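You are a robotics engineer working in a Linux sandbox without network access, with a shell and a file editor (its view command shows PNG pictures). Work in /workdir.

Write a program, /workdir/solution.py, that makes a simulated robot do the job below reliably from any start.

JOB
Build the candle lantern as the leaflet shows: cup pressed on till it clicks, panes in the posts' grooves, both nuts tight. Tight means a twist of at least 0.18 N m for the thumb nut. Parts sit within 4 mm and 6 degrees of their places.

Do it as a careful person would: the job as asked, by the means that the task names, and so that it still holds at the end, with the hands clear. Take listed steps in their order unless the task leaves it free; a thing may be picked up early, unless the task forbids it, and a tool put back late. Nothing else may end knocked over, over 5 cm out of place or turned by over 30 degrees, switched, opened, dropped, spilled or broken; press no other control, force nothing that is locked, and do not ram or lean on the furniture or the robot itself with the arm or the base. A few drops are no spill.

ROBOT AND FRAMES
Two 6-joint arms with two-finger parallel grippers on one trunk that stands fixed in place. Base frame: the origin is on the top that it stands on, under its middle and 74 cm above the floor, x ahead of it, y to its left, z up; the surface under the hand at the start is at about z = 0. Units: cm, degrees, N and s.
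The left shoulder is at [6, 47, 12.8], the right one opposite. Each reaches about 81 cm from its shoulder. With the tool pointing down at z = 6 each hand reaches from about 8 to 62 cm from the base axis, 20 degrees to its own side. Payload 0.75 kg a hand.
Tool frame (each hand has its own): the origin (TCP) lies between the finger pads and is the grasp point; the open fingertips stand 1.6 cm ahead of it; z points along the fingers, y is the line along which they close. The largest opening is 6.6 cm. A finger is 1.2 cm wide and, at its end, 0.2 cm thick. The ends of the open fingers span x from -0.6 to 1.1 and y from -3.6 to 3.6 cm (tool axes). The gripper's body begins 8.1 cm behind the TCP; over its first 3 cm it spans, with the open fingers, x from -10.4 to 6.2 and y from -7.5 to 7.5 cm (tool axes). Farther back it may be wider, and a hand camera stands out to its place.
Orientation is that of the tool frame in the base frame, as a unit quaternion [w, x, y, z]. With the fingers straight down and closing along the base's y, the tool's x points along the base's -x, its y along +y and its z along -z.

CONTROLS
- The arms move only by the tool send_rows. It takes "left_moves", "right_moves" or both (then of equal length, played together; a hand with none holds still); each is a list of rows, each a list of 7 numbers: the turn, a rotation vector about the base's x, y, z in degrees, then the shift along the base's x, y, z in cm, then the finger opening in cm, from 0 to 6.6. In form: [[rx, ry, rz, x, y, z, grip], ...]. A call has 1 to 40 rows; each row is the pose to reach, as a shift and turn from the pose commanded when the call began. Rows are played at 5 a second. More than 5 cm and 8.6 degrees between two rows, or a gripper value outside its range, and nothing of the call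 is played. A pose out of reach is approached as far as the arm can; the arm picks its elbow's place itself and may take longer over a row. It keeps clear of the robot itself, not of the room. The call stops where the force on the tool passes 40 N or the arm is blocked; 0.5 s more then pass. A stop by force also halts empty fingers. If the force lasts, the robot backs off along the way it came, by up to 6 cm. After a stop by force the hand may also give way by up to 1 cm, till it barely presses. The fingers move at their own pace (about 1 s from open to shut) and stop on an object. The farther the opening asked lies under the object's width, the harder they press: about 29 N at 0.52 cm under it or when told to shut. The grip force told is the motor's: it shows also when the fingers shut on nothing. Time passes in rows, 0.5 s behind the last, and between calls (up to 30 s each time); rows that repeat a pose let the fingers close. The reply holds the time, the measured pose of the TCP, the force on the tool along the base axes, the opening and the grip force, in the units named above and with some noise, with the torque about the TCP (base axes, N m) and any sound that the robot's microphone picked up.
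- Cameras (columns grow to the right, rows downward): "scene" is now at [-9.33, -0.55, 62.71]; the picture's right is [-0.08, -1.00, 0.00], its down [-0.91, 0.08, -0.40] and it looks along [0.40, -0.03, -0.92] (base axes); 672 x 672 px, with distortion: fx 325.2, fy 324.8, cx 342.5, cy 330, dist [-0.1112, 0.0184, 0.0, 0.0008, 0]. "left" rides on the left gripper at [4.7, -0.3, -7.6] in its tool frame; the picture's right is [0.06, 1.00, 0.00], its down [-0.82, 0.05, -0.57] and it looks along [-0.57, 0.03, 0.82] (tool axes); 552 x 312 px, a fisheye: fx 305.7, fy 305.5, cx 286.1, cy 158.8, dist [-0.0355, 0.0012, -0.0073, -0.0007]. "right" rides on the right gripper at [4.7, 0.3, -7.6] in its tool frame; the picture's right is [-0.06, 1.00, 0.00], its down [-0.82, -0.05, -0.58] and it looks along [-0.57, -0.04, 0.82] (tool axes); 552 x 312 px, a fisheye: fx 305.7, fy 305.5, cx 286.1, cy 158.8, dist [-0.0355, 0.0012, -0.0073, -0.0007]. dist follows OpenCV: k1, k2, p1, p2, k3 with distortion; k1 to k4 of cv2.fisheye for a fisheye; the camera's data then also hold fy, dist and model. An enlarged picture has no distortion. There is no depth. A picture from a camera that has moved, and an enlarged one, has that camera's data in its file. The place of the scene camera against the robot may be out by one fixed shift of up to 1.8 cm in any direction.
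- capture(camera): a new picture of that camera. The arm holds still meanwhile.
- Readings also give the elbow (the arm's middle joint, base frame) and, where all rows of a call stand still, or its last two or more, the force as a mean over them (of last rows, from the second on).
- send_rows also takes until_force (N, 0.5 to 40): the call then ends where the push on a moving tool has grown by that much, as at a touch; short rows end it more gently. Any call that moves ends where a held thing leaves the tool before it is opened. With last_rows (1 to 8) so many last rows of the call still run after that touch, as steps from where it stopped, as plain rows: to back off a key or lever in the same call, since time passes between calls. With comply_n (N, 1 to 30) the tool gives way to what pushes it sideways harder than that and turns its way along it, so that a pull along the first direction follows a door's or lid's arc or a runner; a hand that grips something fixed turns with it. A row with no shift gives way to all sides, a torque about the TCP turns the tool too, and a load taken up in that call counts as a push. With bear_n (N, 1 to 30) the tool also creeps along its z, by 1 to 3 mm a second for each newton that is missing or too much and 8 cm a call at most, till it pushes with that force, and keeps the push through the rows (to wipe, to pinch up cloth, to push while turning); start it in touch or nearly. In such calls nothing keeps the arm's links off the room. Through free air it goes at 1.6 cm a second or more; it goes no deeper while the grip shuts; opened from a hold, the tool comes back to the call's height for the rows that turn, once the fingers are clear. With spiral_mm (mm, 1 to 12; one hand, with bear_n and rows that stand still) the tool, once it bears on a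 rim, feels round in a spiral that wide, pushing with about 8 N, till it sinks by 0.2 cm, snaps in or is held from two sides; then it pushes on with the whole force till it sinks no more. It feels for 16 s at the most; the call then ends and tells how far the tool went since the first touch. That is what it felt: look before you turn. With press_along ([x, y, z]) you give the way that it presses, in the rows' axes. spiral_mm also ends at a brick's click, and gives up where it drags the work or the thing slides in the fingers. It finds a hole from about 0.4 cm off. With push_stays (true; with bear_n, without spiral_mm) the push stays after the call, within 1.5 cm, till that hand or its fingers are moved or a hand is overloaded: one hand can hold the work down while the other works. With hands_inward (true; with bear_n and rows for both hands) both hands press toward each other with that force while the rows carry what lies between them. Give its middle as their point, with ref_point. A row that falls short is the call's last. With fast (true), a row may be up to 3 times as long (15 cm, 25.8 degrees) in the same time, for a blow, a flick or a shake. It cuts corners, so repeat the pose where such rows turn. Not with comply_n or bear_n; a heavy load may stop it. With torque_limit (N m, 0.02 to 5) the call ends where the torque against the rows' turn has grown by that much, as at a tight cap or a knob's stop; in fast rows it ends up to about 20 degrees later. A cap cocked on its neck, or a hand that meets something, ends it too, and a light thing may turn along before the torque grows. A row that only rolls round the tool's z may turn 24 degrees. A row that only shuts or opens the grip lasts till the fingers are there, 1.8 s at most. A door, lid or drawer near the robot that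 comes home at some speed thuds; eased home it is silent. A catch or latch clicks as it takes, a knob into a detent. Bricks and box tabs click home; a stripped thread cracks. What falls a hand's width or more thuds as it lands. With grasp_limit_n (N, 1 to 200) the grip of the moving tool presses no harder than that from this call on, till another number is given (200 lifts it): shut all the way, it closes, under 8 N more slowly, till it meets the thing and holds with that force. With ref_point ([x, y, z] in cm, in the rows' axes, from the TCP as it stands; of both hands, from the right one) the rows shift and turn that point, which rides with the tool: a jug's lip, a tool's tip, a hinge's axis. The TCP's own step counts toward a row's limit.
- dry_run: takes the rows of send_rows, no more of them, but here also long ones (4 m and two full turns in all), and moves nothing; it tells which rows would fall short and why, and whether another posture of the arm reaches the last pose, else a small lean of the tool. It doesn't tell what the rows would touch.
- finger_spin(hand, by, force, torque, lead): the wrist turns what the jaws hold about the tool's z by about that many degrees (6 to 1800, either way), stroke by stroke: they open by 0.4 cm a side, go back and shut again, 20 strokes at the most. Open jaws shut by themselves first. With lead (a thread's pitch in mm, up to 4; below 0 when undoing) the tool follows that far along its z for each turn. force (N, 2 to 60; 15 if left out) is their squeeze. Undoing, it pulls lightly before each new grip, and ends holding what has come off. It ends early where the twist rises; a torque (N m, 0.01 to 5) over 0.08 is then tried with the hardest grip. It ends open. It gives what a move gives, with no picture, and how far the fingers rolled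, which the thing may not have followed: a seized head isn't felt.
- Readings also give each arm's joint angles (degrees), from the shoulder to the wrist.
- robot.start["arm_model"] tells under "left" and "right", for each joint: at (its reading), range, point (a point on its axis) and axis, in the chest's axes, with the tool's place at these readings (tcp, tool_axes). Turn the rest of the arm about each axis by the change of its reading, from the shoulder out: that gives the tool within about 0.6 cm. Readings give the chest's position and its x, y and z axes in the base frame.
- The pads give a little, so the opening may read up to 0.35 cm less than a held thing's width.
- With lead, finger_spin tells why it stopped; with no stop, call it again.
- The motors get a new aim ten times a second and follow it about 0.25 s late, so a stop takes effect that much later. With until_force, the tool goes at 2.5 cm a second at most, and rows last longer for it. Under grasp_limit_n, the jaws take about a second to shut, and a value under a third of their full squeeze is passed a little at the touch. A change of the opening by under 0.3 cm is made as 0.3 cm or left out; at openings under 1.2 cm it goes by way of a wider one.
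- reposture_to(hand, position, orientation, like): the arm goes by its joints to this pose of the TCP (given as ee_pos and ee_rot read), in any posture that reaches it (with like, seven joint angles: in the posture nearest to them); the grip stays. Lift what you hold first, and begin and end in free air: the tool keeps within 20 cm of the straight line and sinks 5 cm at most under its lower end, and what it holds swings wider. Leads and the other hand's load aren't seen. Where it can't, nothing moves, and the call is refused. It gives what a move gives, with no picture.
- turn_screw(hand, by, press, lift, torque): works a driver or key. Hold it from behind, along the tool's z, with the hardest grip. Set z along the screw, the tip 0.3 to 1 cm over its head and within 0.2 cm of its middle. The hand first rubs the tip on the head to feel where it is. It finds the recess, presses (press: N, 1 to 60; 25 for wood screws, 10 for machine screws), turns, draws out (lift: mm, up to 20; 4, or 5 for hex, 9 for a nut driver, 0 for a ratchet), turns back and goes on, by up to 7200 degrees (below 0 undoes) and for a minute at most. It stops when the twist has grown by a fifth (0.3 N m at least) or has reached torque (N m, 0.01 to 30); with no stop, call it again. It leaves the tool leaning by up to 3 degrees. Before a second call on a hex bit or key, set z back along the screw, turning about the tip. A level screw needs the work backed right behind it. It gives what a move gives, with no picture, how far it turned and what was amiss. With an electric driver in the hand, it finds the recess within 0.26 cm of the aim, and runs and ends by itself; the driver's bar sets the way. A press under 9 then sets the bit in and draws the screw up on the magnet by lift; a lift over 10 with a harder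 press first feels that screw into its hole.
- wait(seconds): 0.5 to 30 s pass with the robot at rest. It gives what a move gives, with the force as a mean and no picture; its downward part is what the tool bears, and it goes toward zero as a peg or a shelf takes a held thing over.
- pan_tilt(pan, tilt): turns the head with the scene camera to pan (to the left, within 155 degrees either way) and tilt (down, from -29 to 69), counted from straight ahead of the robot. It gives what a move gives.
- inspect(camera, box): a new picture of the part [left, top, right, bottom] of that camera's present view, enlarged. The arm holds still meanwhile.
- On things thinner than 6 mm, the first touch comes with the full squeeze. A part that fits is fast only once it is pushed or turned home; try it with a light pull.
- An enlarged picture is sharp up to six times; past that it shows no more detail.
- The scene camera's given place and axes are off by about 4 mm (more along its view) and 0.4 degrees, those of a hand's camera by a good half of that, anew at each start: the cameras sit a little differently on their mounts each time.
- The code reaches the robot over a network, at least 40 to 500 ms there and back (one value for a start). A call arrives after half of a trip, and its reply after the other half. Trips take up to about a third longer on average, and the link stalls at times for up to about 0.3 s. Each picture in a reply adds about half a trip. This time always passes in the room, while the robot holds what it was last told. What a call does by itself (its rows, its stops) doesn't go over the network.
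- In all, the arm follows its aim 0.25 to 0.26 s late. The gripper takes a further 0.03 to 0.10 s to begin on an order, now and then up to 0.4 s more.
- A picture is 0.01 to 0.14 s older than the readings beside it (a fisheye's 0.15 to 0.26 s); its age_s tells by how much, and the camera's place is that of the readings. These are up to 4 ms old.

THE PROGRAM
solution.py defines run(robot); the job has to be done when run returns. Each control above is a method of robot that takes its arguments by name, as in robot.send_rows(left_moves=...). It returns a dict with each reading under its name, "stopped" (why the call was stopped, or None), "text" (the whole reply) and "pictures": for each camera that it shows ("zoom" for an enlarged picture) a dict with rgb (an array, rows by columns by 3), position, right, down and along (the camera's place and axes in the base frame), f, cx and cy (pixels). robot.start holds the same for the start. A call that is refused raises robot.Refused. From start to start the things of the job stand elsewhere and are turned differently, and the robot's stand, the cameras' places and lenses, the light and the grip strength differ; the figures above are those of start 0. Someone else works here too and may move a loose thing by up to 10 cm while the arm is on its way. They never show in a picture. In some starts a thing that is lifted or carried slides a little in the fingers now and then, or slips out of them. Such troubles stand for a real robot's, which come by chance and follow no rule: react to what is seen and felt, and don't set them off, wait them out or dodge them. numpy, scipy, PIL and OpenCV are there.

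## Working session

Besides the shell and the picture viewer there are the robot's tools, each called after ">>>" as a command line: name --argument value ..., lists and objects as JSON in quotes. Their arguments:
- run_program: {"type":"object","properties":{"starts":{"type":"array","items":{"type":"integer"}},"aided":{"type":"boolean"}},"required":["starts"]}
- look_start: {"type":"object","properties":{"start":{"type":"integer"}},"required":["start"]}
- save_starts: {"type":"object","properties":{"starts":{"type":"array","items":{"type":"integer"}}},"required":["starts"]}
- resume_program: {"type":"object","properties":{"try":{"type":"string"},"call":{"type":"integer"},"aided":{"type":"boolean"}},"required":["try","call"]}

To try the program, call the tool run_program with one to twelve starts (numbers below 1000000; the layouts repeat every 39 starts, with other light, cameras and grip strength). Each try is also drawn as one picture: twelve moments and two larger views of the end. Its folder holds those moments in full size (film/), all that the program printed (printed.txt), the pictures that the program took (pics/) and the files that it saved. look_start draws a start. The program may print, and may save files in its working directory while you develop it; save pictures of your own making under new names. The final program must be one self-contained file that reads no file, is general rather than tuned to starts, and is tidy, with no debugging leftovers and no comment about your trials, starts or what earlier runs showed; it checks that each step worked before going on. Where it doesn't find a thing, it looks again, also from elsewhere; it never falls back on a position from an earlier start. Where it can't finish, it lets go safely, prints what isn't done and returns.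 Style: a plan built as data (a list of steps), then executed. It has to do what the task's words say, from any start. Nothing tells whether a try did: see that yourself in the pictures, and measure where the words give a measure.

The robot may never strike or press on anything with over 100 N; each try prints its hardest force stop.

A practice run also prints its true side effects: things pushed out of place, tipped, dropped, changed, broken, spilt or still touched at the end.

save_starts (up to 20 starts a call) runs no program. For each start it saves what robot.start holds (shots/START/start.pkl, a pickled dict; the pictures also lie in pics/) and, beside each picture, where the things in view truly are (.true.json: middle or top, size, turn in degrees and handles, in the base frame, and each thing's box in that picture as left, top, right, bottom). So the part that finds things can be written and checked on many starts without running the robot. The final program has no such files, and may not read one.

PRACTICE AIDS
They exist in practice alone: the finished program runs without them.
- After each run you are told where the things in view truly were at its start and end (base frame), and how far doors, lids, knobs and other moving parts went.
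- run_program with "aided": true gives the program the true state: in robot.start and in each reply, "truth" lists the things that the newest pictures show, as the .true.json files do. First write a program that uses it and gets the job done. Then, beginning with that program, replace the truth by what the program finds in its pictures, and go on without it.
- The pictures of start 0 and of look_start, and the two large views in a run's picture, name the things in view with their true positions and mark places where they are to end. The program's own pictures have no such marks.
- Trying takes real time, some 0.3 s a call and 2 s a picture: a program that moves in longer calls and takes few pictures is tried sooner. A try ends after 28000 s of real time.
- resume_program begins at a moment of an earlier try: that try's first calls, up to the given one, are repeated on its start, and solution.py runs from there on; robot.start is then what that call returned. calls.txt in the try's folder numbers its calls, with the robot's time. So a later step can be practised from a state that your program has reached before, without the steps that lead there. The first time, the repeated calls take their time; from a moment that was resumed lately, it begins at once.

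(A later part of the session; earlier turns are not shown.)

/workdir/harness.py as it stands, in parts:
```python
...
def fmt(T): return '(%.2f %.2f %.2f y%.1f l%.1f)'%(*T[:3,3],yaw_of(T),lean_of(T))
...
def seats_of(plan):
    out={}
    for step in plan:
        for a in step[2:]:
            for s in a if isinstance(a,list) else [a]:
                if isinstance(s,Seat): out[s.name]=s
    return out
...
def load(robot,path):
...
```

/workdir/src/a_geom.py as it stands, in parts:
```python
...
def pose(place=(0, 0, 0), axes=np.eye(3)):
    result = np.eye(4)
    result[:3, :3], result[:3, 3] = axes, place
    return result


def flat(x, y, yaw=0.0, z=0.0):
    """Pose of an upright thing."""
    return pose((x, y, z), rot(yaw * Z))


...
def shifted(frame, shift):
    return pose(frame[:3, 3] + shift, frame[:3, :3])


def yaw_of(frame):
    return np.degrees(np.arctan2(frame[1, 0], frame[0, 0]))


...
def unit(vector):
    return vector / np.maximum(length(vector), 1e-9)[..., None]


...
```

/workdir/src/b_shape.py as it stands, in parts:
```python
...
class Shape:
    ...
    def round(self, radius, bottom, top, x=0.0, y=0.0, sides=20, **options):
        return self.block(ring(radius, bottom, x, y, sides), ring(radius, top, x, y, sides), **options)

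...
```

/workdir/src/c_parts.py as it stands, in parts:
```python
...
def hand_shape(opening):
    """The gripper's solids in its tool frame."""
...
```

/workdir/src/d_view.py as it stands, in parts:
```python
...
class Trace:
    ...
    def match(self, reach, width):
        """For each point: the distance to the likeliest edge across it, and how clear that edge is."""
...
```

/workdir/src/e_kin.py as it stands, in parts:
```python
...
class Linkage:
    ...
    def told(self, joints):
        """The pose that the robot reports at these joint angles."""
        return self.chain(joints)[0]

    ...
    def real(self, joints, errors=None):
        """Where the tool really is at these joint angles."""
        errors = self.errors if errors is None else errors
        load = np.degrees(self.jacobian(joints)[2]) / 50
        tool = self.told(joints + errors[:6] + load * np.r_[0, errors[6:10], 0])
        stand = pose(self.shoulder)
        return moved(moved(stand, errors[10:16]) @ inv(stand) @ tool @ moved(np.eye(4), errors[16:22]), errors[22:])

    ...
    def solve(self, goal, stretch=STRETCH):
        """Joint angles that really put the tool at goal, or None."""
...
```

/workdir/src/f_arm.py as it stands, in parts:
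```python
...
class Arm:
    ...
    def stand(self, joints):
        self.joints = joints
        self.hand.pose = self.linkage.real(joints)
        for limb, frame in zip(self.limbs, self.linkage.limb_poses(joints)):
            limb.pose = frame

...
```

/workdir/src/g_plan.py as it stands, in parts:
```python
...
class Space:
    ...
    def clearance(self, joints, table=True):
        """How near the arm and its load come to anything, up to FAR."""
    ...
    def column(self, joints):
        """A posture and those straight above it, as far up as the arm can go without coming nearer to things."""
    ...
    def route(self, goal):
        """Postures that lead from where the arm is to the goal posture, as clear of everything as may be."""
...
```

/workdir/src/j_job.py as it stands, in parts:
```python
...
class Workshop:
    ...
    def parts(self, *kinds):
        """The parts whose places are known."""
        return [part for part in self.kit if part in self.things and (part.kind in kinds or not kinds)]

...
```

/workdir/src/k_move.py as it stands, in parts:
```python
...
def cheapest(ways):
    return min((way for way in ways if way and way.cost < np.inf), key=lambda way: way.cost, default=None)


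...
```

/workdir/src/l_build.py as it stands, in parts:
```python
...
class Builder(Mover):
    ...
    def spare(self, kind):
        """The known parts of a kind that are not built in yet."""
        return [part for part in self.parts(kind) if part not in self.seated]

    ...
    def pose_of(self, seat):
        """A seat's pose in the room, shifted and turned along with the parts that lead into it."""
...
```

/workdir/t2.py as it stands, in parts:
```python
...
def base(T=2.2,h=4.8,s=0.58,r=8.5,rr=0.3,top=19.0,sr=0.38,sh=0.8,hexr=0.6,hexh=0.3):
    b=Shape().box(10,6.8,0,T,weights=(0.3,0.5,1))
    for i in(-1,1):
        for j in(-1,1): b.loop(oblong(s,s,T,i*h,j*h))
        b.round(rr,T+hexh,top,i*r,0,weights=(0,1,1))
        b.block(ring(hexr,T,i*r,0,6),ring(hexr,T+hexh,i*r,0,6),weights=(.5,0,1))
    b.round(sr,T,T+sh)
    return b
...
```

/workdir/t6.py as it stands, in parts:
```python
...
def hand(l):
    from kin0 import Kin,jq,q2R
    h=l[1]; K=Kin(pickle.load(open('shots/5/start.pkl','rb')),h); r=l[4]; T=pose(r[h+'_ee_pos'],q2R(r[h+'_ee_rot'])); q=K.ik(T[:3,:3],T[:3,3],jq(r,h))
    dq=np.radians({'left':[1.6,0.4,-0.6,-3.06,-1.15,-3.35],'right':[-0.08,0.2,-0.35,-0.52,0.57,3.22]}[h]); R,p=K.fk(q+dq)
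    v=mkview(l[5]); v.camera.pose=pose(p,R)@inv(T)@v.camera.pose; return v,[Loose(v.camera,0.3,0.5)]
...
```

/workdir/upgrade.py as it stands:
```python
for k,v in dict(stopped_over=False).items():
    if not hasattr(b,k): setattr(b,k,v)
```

```bash
cd /workdir; cat > t32.py <<'E'
from harness import *
b,plan,n=load(None,'037_start85/state_280.pkl')
print(fmt(b.base.pose))
b.base.pose=flat(16,-6,yaw_of(b.base.pose)-44); print(fmt(b.base.pose))
b.parts(STRAP)[0].pose=flat(28,-26,yaw_of(b.parts(STRAP)[0].pose)); b.parts(HOOD)[0].pose=flat(32,-34,0)
for a in b.arms: a.stand(PARKED)
seats=seats_of(plan); seat=seats['pane 2']
way=cheapest(b.way(part,b.base.pose@seat.frame,seat.rise) for part in b.spare(GLASS))
arm,part=way.arm,way.part; seat.turn=inv(b.base.pose@seat.frame)@way.goal
arm.opening=0.3; arm.width=0.2; arm.hand.shape=hand_shape(0.2)
arm.stand(arm.linkage.solve(shifted(part.pose@way.grip,3.5*Z)))
part.grip=way.grip; part.parent=arm.hand; part.local=inv(way.grip); arm.held=part
goal=b.pose_of(seat)@pose(seat.rise*Z)
sag=part.kind.overlap-0.8
inward=unit((arm.linkage.shoulder-goal[:3,3])*[1,1,0])
print(fmt(part.pose),fmt(goal),sag)
space=b.space(arm,sag=sag)
for aside in range(0,21,4):
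    for rise in (sag+1,sag/2,0):
        j=arm.linkage.solve(shifted(goal,aside*inward+rise*Z)@inv(part.local))
        c=space.clearance(j); print(aside,rise,round(c,2),j)
print([round(space.clearance(j),2) for j in space.column(arm.joints)])
E
python3 t32.py
```

```text
(39.84 9.70 0.00 y-90.5 l0.0)
(16.00 -6.00 0.00 y-134.5 l0.0)
(45.63 -24.67 4.00 y-0.2 l0.0) (19.34 -2.59 17.70 y135.5 l0.0) 3.7
0 4.7 -3.0 None
0 1.85 -3.0 None
0 0 -0.46 [ 73.31  26.03  44.24   1.43 110.5  -63.4 ]
4 4.7 2.5 [ 73.43  19.78  44.57   1.41 116.42 -63.32]
4 1.85 1.48 [ 73.39  16.53  55.43   1.43 108.8  -63.31]
4 0 1.4 [ 73.36  15.2   61.09   1.44 104.48 -63.31]
8 4.7 2.01 [ 73.5    9.31  60.02   1.42 111.44 -63.22]
8 1.85 0.81 [ 73.46   7.25  68.52   1.44 105.   -63.22]
8 0 1.2 [ 73.43   6.36  73.31   1.44 101.09 -63.23]
12 4.7 1.98 [ 73.59   0.63  71.24   1.43 108.89 -63.12]
12 1.85 0.36 [ 73.54  -0.97  78.81   1.44 102.93 -63.13]
12 0 -0.23 [ 73.51  -1.67  83.22   1.44  99.21 -63.14]
16 4.7 2.5 [ 73.7   -7.27  80.23   1.43 107.8  -63.  ]
16 1.85 2.5 [ 73.64  -8.69  87.35   1.44 102.09 -63.02]
16 0 2.5 [ 73.61  -9.3   91.58   1.44  98.48 -63.04]
20 4.7 2.5 [ 73.84 -14.76  87.69   1.43 107.83 -62.86]
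20 1.85 2.5 [ 73.78 -16.14  94.59   1.44 102.32 -62.89]
20 0 2.5 [ 73.73 -16.76  98.73   1.44  98.79 -62.91]
[np.float64(-1.05), np.float64(-0.93), np.float64(0.57), 2.5, 2.5, 2.5, 2.5, 2.5]
```

```bash
cd /workdir; cat >> t32.py <<'E'
j=arm.linkage.solve(shifted(goal,4*inward+4.7*Z)@inv(part.local))
import time; t=time.time()
try: print(space.route(j))
except Trouble as e: print(e)
print(time.time()-t)
print([round(space.clearance(j),2) for j in space.column(j)])
E
python3 t32.py | tail -8; sed -n 1,3p runs/037_start85/calls.txt | cut -c1-200; grep -E "^ *(369|370|371)" runs/037_start85/calls.txt | cut -c1-300
```

```text
16 0 2.5 [ 73.61  -9.3   91.58   1.44  98.48 -63.04]
20 4.7 2.5 [ 73.84 -14.76  87.69   1.43 107.83 -62.86]
20 1.85 2.5 [ 73.78 -16.14  94.59   1.44 102.32 -62.89]
20 0 2.5 [ 73.73 -16.76  98.73   1.44  98.79 -62.91]
[np.float64(-1.05), np.float64(-0.93), np.float64(0.57), 2.5, 2.5, 2.5, 2.5, 2.5]
[array([29.04, 19.84, 76.96,  1.12, 83.31, 28.19]), array([29.06, 19.55, 74.53,  1.12, 86.03, 28.18]), array([29.08, 19.39, 70.95,  1.13, 89.77, 28.16]), array([ 29.21,  25.8 ,  39.09,   1.06, 115.23,  27.99]), array([ 64.21,  11.2 ,  47.66,   1.41, 120.45, -66.51]), array([ 73.43,  19.78,  44.57,   1.41, 116.42, -63.32])]
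0.09408688545227051
[2.5]
1 5.1 s send_rows
2 5.3 s capture
3 6.0 s capture
369 676.6 s send_rows
370 677.0 s capture
371 677.3 s inspect
```

```bash
cd /workdir; cat >> t32.py <<'E'
for aside,rise in ((4,4.7),(0,1.0),(0,0)):
    j=arm.linkage.solve(shifted(goal,aside*inward+rise*Z)@inv(part.local)); print(aside,rise,arm.linkage.told(j)[:3,3],arm.linkage.real(j)[:3,3])
print(arm.linkage.errors)
E
python3 t32.py | tail -6; python3 - <<'E'
import json
for l in open('/workdir/runs/037_start85/truth.txt'):
    n,t=json.loads(l)
    if n in(370,371): print(n,[x for x in t if 'pane' in x[0] or 'base' in x[0]])
E
```

```text
0.09490823745727539
[2.5]
4 4.7 [17.69 -6.12 32.04] [18.01 -6.25 32.4 ]
0 1.0 [18.89 -2.34 28.3 ] [19.16 -2.42 28.7 ]
0 0 [18.88 -2.35 27.31] [19.16 -2.42 27.7 ]
[ 0.41 -0.31 -0.12 -1.76 -0.36  1.58  0.02 -0.15 -0.01  0.02  0.01  0.   -0.02  0.31  0.54  0.1  -0.04  0.03 -0.    0.05  0.3   0.02  0.   -0.    0.02 -0.    0.   -0.04]
370 [['lantern base', [15.8, -6.0, 9.5], -135.0, 0, [0.0, 19.0]], ['glass pane', [45.5, -9.4, 7.0], 0.0, 1, [0.5, 13.4]], ['glass pane', [45.5, -14.4, 7.0], 0.0, 1, [0.5, 13.4]], ['glass pane', [45.5, -19.6, 7.0], 0.0, 1, [0.5, 13.4]], ['glass pane', [19.1, -2.4, 23.2], 134.0, 2, [16.7, 29.6]]]
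371 [['lantern base', [15.8, -6.0, 9.5], -135.0, 0, [0.0, 19.0]], ['glass pane', [45.5, -9.4, 7.0], 0.0, 1, [0.5, 13.4]], ['glass pane', [45.5, -14.4, 7.0], 0.0, 1, [0.5, 13.4]], ['glass pane', [45.5, -19.6, 7.0], 0.0, 1, [0.5, 13.4]], ['glass pane', [19.1, -2.4, 23.2], 134.0, 2, [16.7, 29.6]]]
```

```bash
cd /workdir; grep -E "^(83[3-9]|84[0-2]) " runs/037_start115/raw.txt | cut -c1-150; grep -E "^\[(82[5-9]|83[0-9]|84[0-9]) " runs/037_start115/log.txt | grep -v still | cut -c1-200; grep -E "^(76[6-9]|77[0-4]) " runs/037_start81/raw.txt | cut -c1-150; grep -hE "INHAND" runs/037_start*/log.txt | awk '{print $4, $6}' | awk '$2>0.4||$2<-0.4' ; grep -hE "INHAND" runs/037_start*/log.txt | wc -l; grep -h "base is not" -B2 runs/037_start115/log.txt | cut -c1-150; grep -h "nut is not where" -B4 runs/037_start81/log.txt | cut -c1-200;  grep -h "cup is not where" -B3 runs/037_start100/log.txt | cut -c1-200
```

```text
833 1285.7 send_rows 4 r [16.02, -22.91, 3.97] 4.56 0.0 [2.6, 8.5, -1.0] [-0.27, 0.02, 0.03] 4.54 1798784753
834 1287.0 send_rows 4 r [16.08, -23.08, 3.58] 4.56 0.1 [0.7, 0.4, 5.1] [-0.29, 0.12, -0.03] 4.54 1798784754
836 1288.6 send_rows 4 r [16.12, -23.1, 2.69] 4.56 0.1 [-0.5, 0.3, 4.0] [-0.26, 0.03, 0.02] 4.54 1798784756
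837 1290.0 send_rows 4 r [16.05, -22.91, 2.21] 4.56 0.2 [1.0, -0.5, 2.4] [0.18, -0.03, -0.06] 4.54 1798784756
838 1291.3 send_rows 4 r [15.96, -23.03, 1.88] 4.56 0.1 [-0.6, 0.2, 2.7] [-0.03, 0.03, -0.05] 4.54 1798784757
839 1292.7 send_rows 4 r [15.93, -23.03, 1.87] 2.35 33.2 [0.7, 3.1, -0.2] [-0.09, -0.05, 0.08] 0.0 1798784759
840 1295.3 send_rows 7 r [15.98, -23.03, 4.46] 0.0 16.8 [-1.6, -2.3, -1.1] [0.25, -0.16, 0.06] 0.0 1798784762
841 1296.7 send_rows 4 l [27.04, 47.11, 38.39] 6.6 0.1 [0.1, -0.7, -0.1] [0.0, 0.07, -0.01] 6.6 1798784763
842 1298.0 send_rows 4 r [16.06, -22.93, 4.38] 1.0 0.0 [-3.0, -6.9, 1.6] [-0.18, -0.03, 0.03] 1.0 1798784764
[828 1273s] look r OK nut 0.82/104 base 0.83/133 frame 0.88/347 hood 0.88/253 | hand [0.01 0.02 0.01 0.03 0.01 0.  ] | nut [-0.04  0.04 -0.01 -0.44  0.34  0.07] | base [ 0.   -0.01 -0.   -0.    0.   -
[828 1273s] DONE nut 1 [ 0.03  0.01  0.62 -0.06  0.16  0.01]
[828 1273s] ===== set nut 2 on its rod  cpu 128 rss 218 06:25
[828 1273s] WAY nut 2 right 2.5
[830 1281s] look r OK nut 0.90/53 | hand [-0.    0.    0.02  0.    0.    0.  ] | nut [ 0.03 -0.08 -0.   -0.   -0.    0.  ] 0.1s
[835 1287s] look r OK nut 0.88/77 | hand [ 0.   -0.    0.02 -0.   -0.01  0.  ] | nut [-0.    0.01 -0.    0.    0.   -0.  ] 0.2s
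[840 1295s] STOPPED stopped in row 7 (right hand): the held thing left the tool; the commanded pose is now the measured one
[840 1295s] EXTRA ['stopped in row 7 (right hand): the held thing left the tool; the commanded pose is now the measured one'] ["right joints allow a turn about the tool's z of", 'stopped in row 7 (rig
[840 1295s] PRINT set nut 2 on its rod: a move was cut short
[844 1302s] nut 0.89 0.51 [ 15.85 -22.31] -15.0
[845 1302s] look - FAIL nut 0.26/81 | hand  | nut [0. 0. 0. 0. 0. 0.] 0.2s
[846 1302s] nut 0.89 0.51 [ 15.89 -22.38] -15.0
[847 1302s] look - FAIL nut 0.28/81 | hand  | nut [0. 0. 0. 0. 0. 0.] 0.2s
768 1445.3 send_rows 4 l [22.8, 1.23, 20.18] 3.39 0.1 [7.4, -17.1, 4.6] [0.22, 0.19, -0.04] 3.4 1798784997
769 1447.0 send_rows 4 l [22.73, 1.35, 20.16] 3.39 0.1 [1.8, -2.9, 3.2] [-0.2, -0.05, -0.04] 3.4 1798784999
770 1448.7 send_rows 4 l [22.72, 1.35, 19.99] 3.39 0.2 [1.2, -2.2, 3.9] [0.2, 0.19, -0.02] 3.4 1798785000
771 1458.5 send_rows 35 l [23.03, 1.21, 19.15] 3.43 0.0 [5.5, -12.1, 5.5] [0.21, 0.06, -0.12] 3.4 1798785041
772 1461.1 send_rows 35 l [24.73, 2.04, 19.53] 0.0 18.8 [-1.1, 3.4, -2.8] [-0.27, -0.03, 0.02] 3.4 1798785057
773 1463.4 send_rows 7 l [24.75, 1.88, 21.51] 3.39 0.0 [-5.7, 14.8, -7.3] [-0.27, -0.12, 0.02] 3.4 1798785063
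774 1465.6 send_rows 7 l [24.86, 1.92, 23.49] 3.39 0.0 [-7.4, 15.7, -8.1] [-0.29, -0.04, 0.0] 3.4 1798785065
pane 2.11
pane 2.14
pane 2.14
pane 2.17
pane 2.16
pane 2.14
pane 2.17
candle 0.42
108
[211 323s] look l OK base 0.80/136 cup 0.71/41 candle 0.72/31 | hand [ 0.01 -0.01 -0.02 -0.   -0.02 -0.01] | base [-0.07  0.07  0.   -0.    0.    0.15
[214 327s] look r FAIL base 0.49/22 cup 0.00/0 candle 0.00/0 | hand [0. 0. 0. 0. 0. 0.] | base [0. 0. 0. 0. 0. 0.] 0.2s
[214 327s] PRINT put post 1 in: the base is not where it was
--
[438 693s] look r OK base 0.87/59 cup 0.00/0 candle 0.00/0 post 0.77/98 | hand [-0.   -0.   -0.05 -0.07 -0.02  0.  ] | base [ 0.03 -0.02  0.    0.    
[439 693s] look l FAIL base 0.50/31 cup 0.00/0 candle 0.00/0 post 0.60/20 | hand [0. 0. 0. 0. 0. 0.] | base [0. 0. 0. 0. 0. 0.] 0.3s
[439 693s] PRINT slide pane 1 in: the base is not where it was
[646 1183s] ===== set nut 1 on its rod  cpu 100 rss 216 06:21
[646 1183s] WAY nut 1 right 1.8
[648 1190s] look r OK nut 0.82/59 | hand [ 0.  0. -0. -0.  0.  0.] | nut [-0.07 -0.02  0.    0.   -0.   -0.  ] 0.1s
[651 1194s] look r FAIL nut 0.04/77 | hand [0. 0. 0. 0. 0. 0.] | nut [0. 0. 0. 0. 0. 0.] 0.1s
[651 1194s] PRINT set nut 1 on its rod: the nut is not where it was
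[42 90s]    map pane (30.49 -14.63 0.50 y-0.3 l0.0)
[42 90s] WAY cup right 1.6
[44 98s] look r FAIL cup 0.08/100 | hand [0. 0. 0. 0. 0. 0.] | cup [0. 0. 0. 0. 0. 0.] 0.2s
[44 98s] PRINT press the cup on: the cup is not where it was
```

View /workdir/runs/037_start115/film.png

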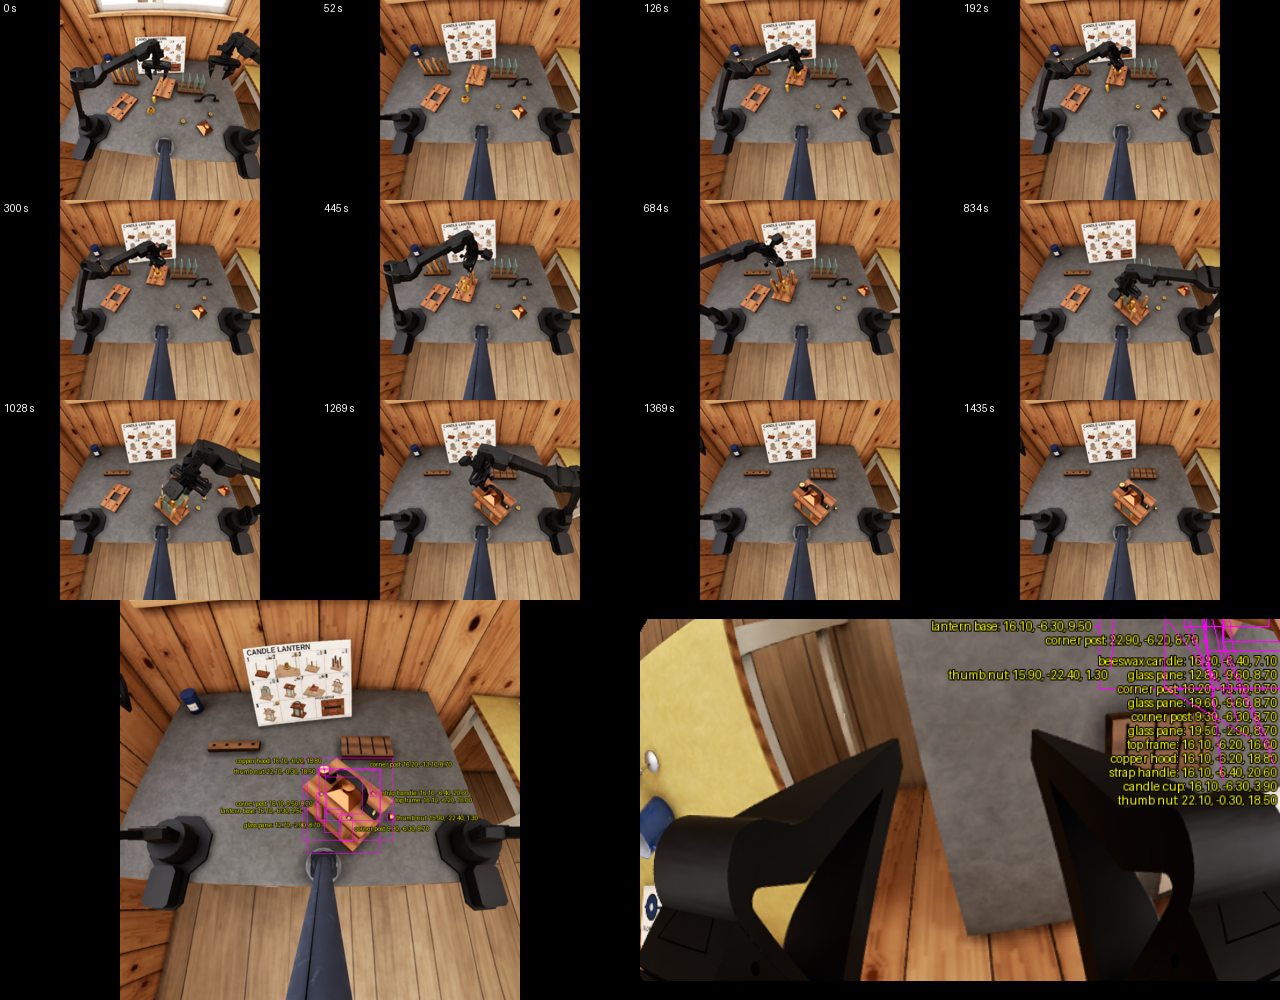

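```bash
cd /workdir; python3 - <<'E'
import re
for s in (80,81,98):
    prev=None; out=[]
    for l in open(f'runs/037_start{s}/raw.txt'):
        m=re.match(r'(\d+) \S+ send_rows (\d+) (\w) \[([^\]]*)\]',l)
        if not m: continue
        n,rows,side,p=int(m[1]),int(m[2]),m[3],[float(x) for x in m[4].split(',')]
        if rows in(35,24,13) and n>740 and prev and abs(p[2]-19.5)<2 and abs(prev[2]-19.5)<2: out.append('%d:%.2f,%.2f,%.2f'%(n,*[a-b for a,b in zip(p,prev)]))
        prev=p
    print(s,' '.join(out))
E
cat src/d_view.py
```

```text
80 871:-0.22,0.06,-0.26 872:0.11,0.03,0.00 877:0.02,0.05,0.01 878:0.02,0.02,-0.13 882:-0.17,-0.07,0.09 883:-0.03,-0.04,0.19 889:-0.07,-0.06,0.06 890:0.00,-0.12,0.16 894:0.05,0.10,-0.14 895:-0.05,-0.06,-0.05 909:-0.09,0.02,-0.48 910:0.03,0.05,-0.01 914:-0.01,0.01,0.34 915:-0.02,0.04,0.09 920:0.00,0.13,0.28 921:0.10,-0.01,0.03 925:-0.13,-0.01,0.02 926:0.08,-0.08,0.05 930:-0.04,-0.07,-0.17 931:-0.04,-0.02,-0.07
81 758:0.05,-0.31,-0.82 759:0.03,0.05,0.02 764:0.04,-0.03,0.50 765:-0.04,-0.10,0.06 771:0.31,-0.14,-0.84 772:1.70,0.83,0.38 787:0.07,0.30,0.51 788:-0.09,0.06,0.26 796:0.12,0.32,0.19 797:-0.12,-0.07,0.00 810:-0.09,0.03,0.12 811:-0.10,0.05,0.06 816:-0.17,-0.27,0.04 817:0.05,0.08,0.08 823:-0.21,-0.17,-0.07 824:0.06,-0.04,0.12 828:-0.03,0.05,-0.04 829:0.05,0.08,0.01 836:-0.20,0.09,-0.03 837:-0.01,0.04,-0.02
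98 770:-0.24,0.11,0.12 771:0.03,-0.09,-0.03 775:-0.06,-0.08,-0.37 776:0.02,0.02,-0.05 780:-0.07,-0.13,0.02 781:0.16,0.00,0.45 786:0.05,0.03,-0.11 787:0.09,0.00,0.11 795:-0.12,-0.06,0.26 796:-0.03,0.01,0.28 810:-0.05,0.03,-0.11 811:-0.06,0.06,0.02 816:-0.05,0.13,-0.24 817:0.00,-0.03,-0.07 821:-0.07,-0.09,0.08 822:0.16,0.00,0.02 827:-0.20,-0.27,-0.08 828:0.03,0.02,0.04


# ---------------------------------------------------------------- pictures

def camera_pose(picture):
    axes = np.array([picture["right"], picture["down"], picture["along"]], float).T
    return pose(picture["position"], Rotation.from_matrix(axes).as_matrix())


class Lens:
    def __init__(self, picture):
        self.focal = np.array([picture["f"], picture.get("fy", picture["f"])])
        self.centre = np.array([picture["cx"], picture["cy"]])
        self.size = np.array(picture["rgb"].shape[1::-1])
        self.model = picture.get("model")
        self.dist = np.asarray(picture.get("dist", np.zeros(5)), float)

    def project(self, points):
        """Pixels of points given in the camera's frame."""
        plane = points[..., :2] / np.maximum(points[..., 2:], 1e-3)
        k = self.dist
        if self.model == "fisheye":
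            radius = np.maximum(length(plane), 1e-9)[..., None]
            a = np.minimum(np.arctan(radius), 1.3)
            plane = plane / radius * a * (1 + k[0] * a**2 + k[1] * a**4 + k[2] * a**6 + k[3] * a**8)
        elif self.model:
            plane = plane.clip(-3, 3)
            x, y = plane[..., 0], plane[..., 1]
            r2 = x * x + y * y
            gain = 1 + k[0] * r2 + k[1] * r2**2 + k[4] * r2**3
            plane = np.stack([x * gain + 2 * k[2] * x * y + k[3] * (r2 + 2 * x * x),
                              y * gain + 2 * k[3] * x * y + k[2] * (r2 + 2 * y * y)], -1)
        return plane * self.focal + self.centre - PIXEL_CENTRE

    def rays(self, pixels):
        """Directions, in the camera's frame, of pixels."""
        pixels = np.asarray(pixels, float).reshape(-1, 1, 2) + PIXEL_CENTRE
        matrix = np.array([[self.focal[0], 0, self.centre[0]], [0, self.focal[1], self.centre[1]], [0, 0, 1]])
        undo = cv2.fisheye.undistortPoints if self.model == "fisheye" else cv2.undistortPoints
        plane = undo(pixels, matrix, self.dist).reshape(-1, 2)
        return unit(np.c_[plane, np.ones(len(plane))])


PIXEL_CENTRE = 0.5


class View:
    """A picture, and the camera (a Body) that took it."""

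    def __init__(self, picture, camera):
        self.rgb, self.lens, self.camera = picture["rgb"], Lens(picture), camera
        light = cv2.GaussianBlur(np.sqrt(self.rgb.astype(np.float32) + 12) * 16, (0, 0), 0.8)
        self.slopes = [cv2.Sobel(light, cv2.CV_32F, *order, ksize=3) / 8 for order in ((1, 0), (0, 1))]
        self._maps = {}

    def project(self, points):
        return self.lens.project(apply(inv(self.camera.pose), points))

    def inside(self, pixels, margin=3):
        return np.all((pixels > margin) & (pixels < self.lens.size - 1 - margin), -1)

    def on_level(self, pixels, z):
        """Where the pixels' rays meet the level z."""
        eye = self.camera.pose
        rays = self.lens.rays(pixels) @ eye[:3, :3].T
        return eye[:3, 3] + rays * ((z - eye[2, 3]) / np.minimum(rays[:, 2], -1e-3))[:, None]

    def read(self, layer, points):
        """What a layer as large as the picture holds at the points' pixels."""
        pixels = np.rint(self.project(points)).astype(int).clip(0, self.lens.size - 1)
        return layer[pixels[..., 1], pixels[..., 0]]

    def shows(self, points, screens=()):
        shown = self.inside(self.project(points)) & (apply(inv(self.camera.pose), points)[:, 2] > 2)
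        shown[shown] = ~self.hidden(points[shown], screens)
        return shown

    def cover(self, bodies):
        """The pixels that the bodies fill."""
        layer = np.zeros(self.rgb.shape[:2], np.uint8)
        for body in bodies:
            for corners in () if body.shape.clear else body.shape.corners:
                points = apply(inv(self.camera.pose) @ body.pose, corners)
                pixels = self.lens.project(points[points[:, 2] > 0.2 * length(points)])
                if len(pixels) > 2:
                    cv2.fillConvexPoly(layer, cv2.convexHull(np.rint(pixels).astype(np.int32)), 1)
        return cv2.dilate(layer, np.ones((3, 3), np.uint8)) > 0

    def tint(self, name, screens):
        """The pixels of a colour, judged against the grey of the table."""
        table = np.mgrid[4:56:1.5, -42:43:1.5, 0:1].reshape(3, -1).T
        grey = np.median(self.read(self.rgb, table[self.shows(table, screens)]), 0) + 1
        light = cv2.GaussianBlur(self.rgb.astype(np.float32), (0, 0), 0.7) / grey + 0.05
        warm, dark = light[..., 0] > 1.45 * light[..., 2], light.mean(2) < 0.6
        return {"warm": warm, "black": dark & ~warm, "white": light.min(2) > 1.4,
                "grey": (light.max(2) < 1.18 * light.min(2)) & ~dark & (light.min(2) < 1.6),
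                "glassy": (light[..., 0] > 1.2 * light[..., 2]) | (light[..., 1] > 1.07 * light[..., 0])}[name]

    def patch(self, layer):
        """The pixels around the largest patch of a layer."""
        layer = cv2.morphologyEx(layer.astype(np.uint8), cv2.MORPH_OPEN, np.ones((7, 7), np.uint8))
        outlines = cv2.findContours(layer, cv2.RETR_EXTERNAL, cv2.CHAIN_APPROX_NONE)[0]
        return max(outlines, key=cv2.contourArea)[:, 0] if outlines else np.zeros((0, 2))

    def hidden(self, points, bodies):
        hidden = np.zeros(len(points), bool)
        for body in bodies:
            back = inv(body.pose)
            hidden |= body.shape.hides(apply(back, points), apply(back, self.camera.place))
        return hidden

    def samples(self, body, screens, spacing=5.0):
        """Points along the body's visible edges: place and direction (its own frame) and weight."""
        edges, frame = body.shape.edges, body.pose
        eye = apply(inv(frame), self.camera.place)
        facing = [np.sum(unit(eye - edges[:, :3]) * edges[:, k:k + 3], 1) for k in (6, 9)]
        edges = edges[np.where(edges[:, 12] > 0, facing[0] * facing[1] < 0, np.maximum(*facing) > 0.03)]
        span = length(self.project(apply(frame, edges[:, :3])) - self.project(apply(frame, edges[:, 3:6])))
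        counts = np.clip(np.rint(span / spacing), 1, 40).astype(int)
        index = np.repeat(np.arange(len(edges)), counts)
        share = (np.arange(len(index)) - np.repeat(np.cumsum(counts) - counts, counts) + 1.0) / (counts[index] + 1)
        along = (edges[:, 3:6] - edges[:, :3])[index]
        points = edges[index, :3] + along * share[:, None]
        weights = edges[index, 13] * np.minimum(span / counts / spacing, 1.0)[index]
        keep = self.shows(apply(frame, points), {body, *screens})
        return points[keep], unit(along[keep]), weights[keep]

    def normals(self, points, directions):
        """Pixels of edge points, and the direction across the edge there."""
        pixels = self.project(points)
        along = unit(self.project(points + 0.02 * directions) - pixels)
        return pixels, np.stack([-along[..., 1], along[..., 0]], -1)

    def profiles(self, pixels, normals, reach):
        """Strength of edges that run the right way, sampled across each edge point."""
        steps = np.arange(-reach, reach + 1, dtype=np.float32)
        along = np.c_[normals[:, 1], -normals[:, 0]]
        total = [0, 0]
        for side in (-1.5, 0, 1.5):
            grid = ((pixels + side * along)[:, None] + steps[None, :, None] * normals[:, None]).astype(np.float32)
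            total = [t + cv2.remap(s, grid, None, cv2.INTER_LINEAR) / 3 for t, s in zip(total, self.slopes)]
        across, lengthwise = [length(total[0] * n[:, None, :1] + total[1] * n[:, None, 1:]) for n in (normals, along)]
        return np.sqrt(np.maximum(across**2 - lengthwise**2, 0))

    def edge_maps(self, blur):
        """For eight directions, how near each pixel is to an edge of that direction (0 to 1)."""
        if blur not in self._maps:
            maps = []
            for angle in np.arange(8) * np.pi / 8:
                c, s = float(np.cos(angle)), float(np.sin(angle))
                across = (c * self.slopes[0] + s * self.slopes[1])**2
                lengthwise = (c * self.slopes[1] - s * self.slopes[0])**2
                strength = np.sqrt(np.maximum(across.sum(2) - 3 * lengthwise.sum(2), 0))
                strength = strength**2 / (strength**2 + EDGE_LEVEL**2)
                wide = cv2.dilate(strength, np.ones((2 * (blur // 2) + 1,) * 2, np.uint8))
                maps.append(np.pad(cv2.GaussianBlur(wide, (0, 0), 0.3 + blur / 2), 1))
            self._maps[blur] = np.array(maps)
        return self._maps[blur]

    def edge_scores(self, pixels, normals, blur):
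        bins = np.rint(np.arctan2(normals[..., 1], normals[..., 0]) * 8 / np.pi).astype(int) % 8
        cells = (np.rint(pixels) + 1).clip(0, self.lens.size + 1).astype(int)
        return self.edge_maps(blur)[bins, cells[..., 1], cells[..., 0]]


EDGE_LEVEL = 4.0


# ---------------------------------------------------------------- fitting shapes to pictures

class Loose:
    """A body whose pose a fit may change, with how far (cm, degrees) about its pivot it is likely to be out."""

    def __init__(self, body, shift=0.0, turn=0.0, pivot=(0, 0, 0), axes=np.eye(3), doubt=None):
        self.body, self.pivot = body, pose(pivot)
        spread = np.r_[np.ones(3) * shift, np.ones(3) * turn].clip(1e-4)
        self.root = np.kron(np.eye(2), axes) * spread if doubt is None else np.linalg.cholesky(doubt)
        self.first = body.local.copy()

    def frame(self):
        return self.body.pose @ self.pivot

    def step(self, amount):
        self.body.pose = moved(self.frame(), self.root @ amount) @ inv(self.pivot)

    def strain(self):
        """How far it has gone, in units of the likely error."""
        first = self.first if self.body.parent is None else self.body.parent.pose @ self.first
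        return np.linalg.solve(self.root, offset(self.frame(), first @ self.pivot))

    def undo(self):
        self.body.local = self.first.copy()


class Trace:
    """The edge points of one body in one view."""

    def __init__(self, view, body, screens, spacing=5.0):
        self.view, self.body = view, body
        self.points, self.directions, self.weights = view.samples(body, screens, spacing)

    def locate(self):
        frame = self.body.pose
        self.world = apply(frame, self.points)
        self.pixels, self.normals = self.view.normals(self.world, self.directions @ frame[:3, :3].T)

    def flow(self, loose):
        """Pixel motion of each point for each unit of each loose body's error."""
        eye = inv(self.view.camera.pose)
        local = apply(eye, self.world)
        jacobian = np.stack([self.view.lens.project(local + 0.01 * axis) - self.pixels for axis in eye[:3, :3].T], -1)
        blocks = []
        for item in loose:
            sign = int(self.body.rides_on(item.body)) - int(self.view.camera.rides_on(item.body))
            lever = np.radians(np.cross((self.world - item.frame()[:3, 3])[:, None], jacobian))
            blocks.append(sign * 100 * np.concatenate([jacobian, lever], 2) @ item.root)
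        return np.concatenate(blocks, 2)

    def match(self, reach, width):
        """For each point: the distance to the likeliest edge across it, and how clear that edge is."""
        strength = self.view.profiles(self.pixels, self.normals, reach + 1)
        left, mid, right = strength[:, :-2], strength[:, 1:-1], strength[:, 2:]
        places = np.arange(-reach, reach + 1) + (0.5 * (left - right) / np.minimum(left - 2 * mid + right, -1e-6)).clip(-1, 1)
        clear = ((mid >= left) & (mid > right)) * mid**2 / (mid**2 + EDGE_LEVEL**2)
        best = np.argmax(clear * mid**0.3 * np.exp(-0.5 * (places / width)**2), 1)
        rows = np.arange(len(best))
        return places[rows, best], clear[rows, best]


class Fit:
    """Moves loose bodies until their shapes' edges lie on the pictures' edges."""

    def __init__(self, views, bodies, loose, screens=()):
        self.views, self.bodies, self.loose = views, bodies, loose
        self.screens = [*bodies, *screens]
        self.support, self.seen, self.doubt = {}, {}, None

    def traces(self, spacing=5.0):
        traces = [Trace(view, body, self.screens, spacing) for view in self.views for body in self.bodies]
        return [trace for trace in traces if len(trace.points) > 2]

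    def state(self):
        return [item.body.local.copy() for item in self.loose]

    def restore(self, state):
        for item, local in zip(self.loose, state):
            item.body.local = local.copy()

    def step(self, amount):
        for k, item in enumerate(self.loose):
            item.step(amount[6 * k:6 * k + 6])

    def refine(self, widths=(4, 3, 2, 1.5, 1, 1), traces=None):
        traces = self.traces() if traces is None else traces
        size = 6 * len(self.loose)
        for width in widths:
            normal, pull = np.eye(size), -np.concatenate([item.strain() for item in self.loose])
            self.support = dict.fromkeys(self.bodies, 0.0)
            self.seen = dict.fromkeys(self.bodies, 1e-6)
            for trace in traces:
                trace.locate()
                miss, clear = trace.match(int(2 * width + 1), width)
                rows = np.einsum("ni,nij->nj", trace.normals, trace.flow(self.loose))
                weight = trace.weights * clear / (1 + (miss / (0.8 * width))**2)**2 / (1.2 * width)**2
                normal += rows.T @ (rows * weight[:, None])
                pull += rows.T @ (miss * weight)
                self.support[trace.body] += np.sum(trace.weights * clear * np.exp(-0.5 * miss**2))
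                self.seen[trace.body] += trace.weights.sum()
            self.doubt = np.linalg.inv(normal)
            self.step(self.doubt @ pull)
        return self

    def quality(self, body=None):
        """The share of a body's expected edges (or of all) that the pictures bear out."""
        bodies = self.bodies if body is None else [body]
        return sum(self.support[b] for b in bodies) / sum(self.seen[b] for b in bodies)

    def search(self, tries=3000, keep=5):
        """Try many poses within the likely error, refine the best few, and stay with the best."""
        traces = self.traces(7.0)
        if not traces:
            return self.refine(traces=traces)
        for trace in traces:
            trace.locate()
        start, size = self.state(), 6 * len(self.loose)
        flows = [trace.flow(self.loose) for trace in traces]
        picks = [np.linspace(0, len(t.points) - 1, min(len(t.points), 120)).astype(int) for t in traces]
        total = sum(trace.weights.sum() for trace in traces)

        def score(amounts, blur):
            result = -0.003 * np.sum(amounts**2, 1)
            for trace, flow, pick in zip(traces, flows, picks):
                pixels = trace.pixels[pick] + (amounts @ flow[pick].reshape(-1, size).T).reshape(len(amounts), -1, 2)
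                hits = trace.view.edge_scores(pixels, trace.normals[pick], blur) @ trace.weights[pick]
                result = result + hits * len(trace.points) / len(pick) / total
            return result

        stacked = np.concatenate([flow.reshape(-1, size) for flow in flows])
        power, ways = np.linalg.eigh(2 * stacked.T @ stacked / len(stacked))
        sway = np.sqrt(power.clip(1e-9))
        random = np.random.default_rng(0)
        amounts = np.vstack([np.zeros(size), 1.2 * random.standard_normal((tries, size))])
        blur = int(np.clip(sway.max() / 5, 2, 8))
        scores = score(amounts, blur)
        seeds = []
        for index in np.argsort(-scores):
            if all(length((amounts[index] - seed) @ ways * sway) > 1.5 * blur for seed in seeds):
                seeds.append(amounts[index])
                if len(seeds) == 3 * keep:
                    break
        seeds = np.array(seeds)
        for stride, blur in ((blur, blur), (blur / 2, blur), (2.5, 2), (1.5, 2), (1.0, 2)):
            jumps = random.standard_normal((len(seeds), 60, size)) * np.minimum(0.5, 0.6 * stride / sway) @ ways.T
            jumps[:, 0] = 0
            trials = seeds[:, None] + jumps
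            scores = score(trials.reshape(-1, size), blur).reshape(len(seeds), -1)
            seeds = trials[np.arange(len(seeds)), scores.argmax(1)]
        results = []
        for seed in seeds[np.argsort(-scores.max(1))[:keep]]:
            self.restore(start)
            self.step(seed)
            self.refine((3, 2, 1.5, 1), traces)
            strain = np.concatenate([item.strain() for item in self.loose])
            results.append((self.quality() - 0.003 * strain @ strain, self.state()))
        self.restore(max(results, key=lambda result: result[0])[1])
        return self.refine((2, 1.5, 1, 1))
```

```bash
cd /workdir; rm -rf src_bak2; cp -r src src_bak2; cat src/a_geom.py | sed -n 1,78p; sed -n 1,155p src/b_shape.py | grep -n -A14 -E "def (filling|bounds|block_around|attach|rides_on)" | cut -c1-150
```

```text
from functools import cache, cached_property
from itertools import islice, product

import cv2
import numpy as np
from scipy.spatial.transform import Rotation

X, Y, Z = np.eye(3)


# ---------------------------------------------------------------- geometry (cm, degrees)

def rot(vector):
    """Rotation matrix of a rotation vector in degrees."""
    return cv2.Rodrigues(np.radians(np.asarray(vector, float)))[0]


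def turn_of(matrix):
    """Rotation vector, in degrees, of a rotation matrix or a pose."""
    return Rotation.from_matrix(matrix[:3, :3]).as_rotvec(degrees=True)


def pose(place=(0, 0, 0), axes=np.eye(3)):
    result = np.eye(4)
    result[:3, :3], result[:3, 3] = axes, place
    return result


def flat(x, y, yaw=0.0, z=0.0):
    """Pose of an upright thing."""
    return pose((x, y, z), rot(yaw * Z))


def inv(frame):
    return pose(-frame[:3, :3].T @ frame[:3, 3], frame[:3, :3].T)


def apply(frame, points):
    return np.asarray(points, float) @ frame[:3, :3].T + frame[:3, 3]


def shifted(frame, shift):
    return pose(frame[:3, 3] + shift, frame[:3, :3])


def yaw_of(frame):
    return np.degrees(np.arctan2(frame[1, 0], frame[0, 0]))


def lean_of(frame):
    return np.degrees(np.arccos(np.clip(frame[2, 2], -1, 1)))


def wrap(angle, period=360.0):
    return (angle + period / 2) % period - period / 2


def length(vector):
    return np.linalg.norm(vector, axis=-1)


def unit(vector):
    return vector / np.maximum(length(vector), 1e-9)[..., None]


def offset(goal, frame):
    """Shift and turn, in the world's axes, that take frame to goal."""
    return np.r_[goal[:3, 3] - frame[:3, 3], turn_of(goal[:3, :3] @ frame[:3, :3].T)]


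def moved(frame, step):
    """Inverse of offset."""
    return pose(frame[:3, 3] + step[:3], rot(step[3:]) @ frame[:3, :3])


def hand_down(heading, tilt=0.0):
    """Tool axes: fingers down, camera looking along heading, fingertips swung that way by tilt."""
    return rot(heading * Z) @ rot(-tilt * Y) @ np.diag([-1.0, 1.0, -1.0])
87:    def bounds(self):
88-        """The middle and the half sides of the box around it."""
89-        low, high = self.cloud.min(0), self.cloud.max(0)
90-        return (low + high) / 2, (high - low) / 2
91-
92-    @cached_property
93:    def block_around(self):
94-        (x, y, z), half = self.bounds
95-        return Shape().box(half[0], half[1], z - half[2], z + half[2], x, y, weights=(0, 0, 0))
96-
97-    @cached_property
98-    def planes(self):
99-        return np.vstack(self.solids), np.cumsum([0] + [len(solid) for solid in self.solids[:-1]])
100-
101-    def distances(self, points):
102-        planes, starts = self.planes
103-        return np.maximum.reduceat(points @ planes[:, :3].T - planes[:, 3], starts, 1).min(1)
104-
105-    def distance(self, points):
106-        """How near the nearest of the points (in its own frame) comes, up to FAR."""
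107-        middle, half = self.bounds
--
112:    def filling(self):
113-        """Points spread through its solids."""
114-        middle, half = self.bounds
115-        points = middle + half * np.random.default_rng(0).uniform(-1, 1, (6000, 3))
116-        return points[self.distances(points) < 0][:64]
117-
118-
119-FAR = 3.0
120-
121-
122-def gap(shape, frame, other, other_frame):
123-    """The distance between two shapes, up to FAR; below zero where they overlap."""
124-    between = inv(other_frame) @ frame
125-    (middle, half), (other_middle, other_half) = shape.bounds, other.bounds
126-    if np.any(np.abs(apply(between, middle) - other_middle) > other_half + np.abs(between[:3, :3]) @ half + FAR):
--
149:    def attach(self, parent):
150-        now = self.pose
151-        self.parent = parent
152-        self.pose = now
153-
154:    def rides_on(self, other):
155-        return self is other or (self.parent is not None and self.parent.rides_on(other))
```

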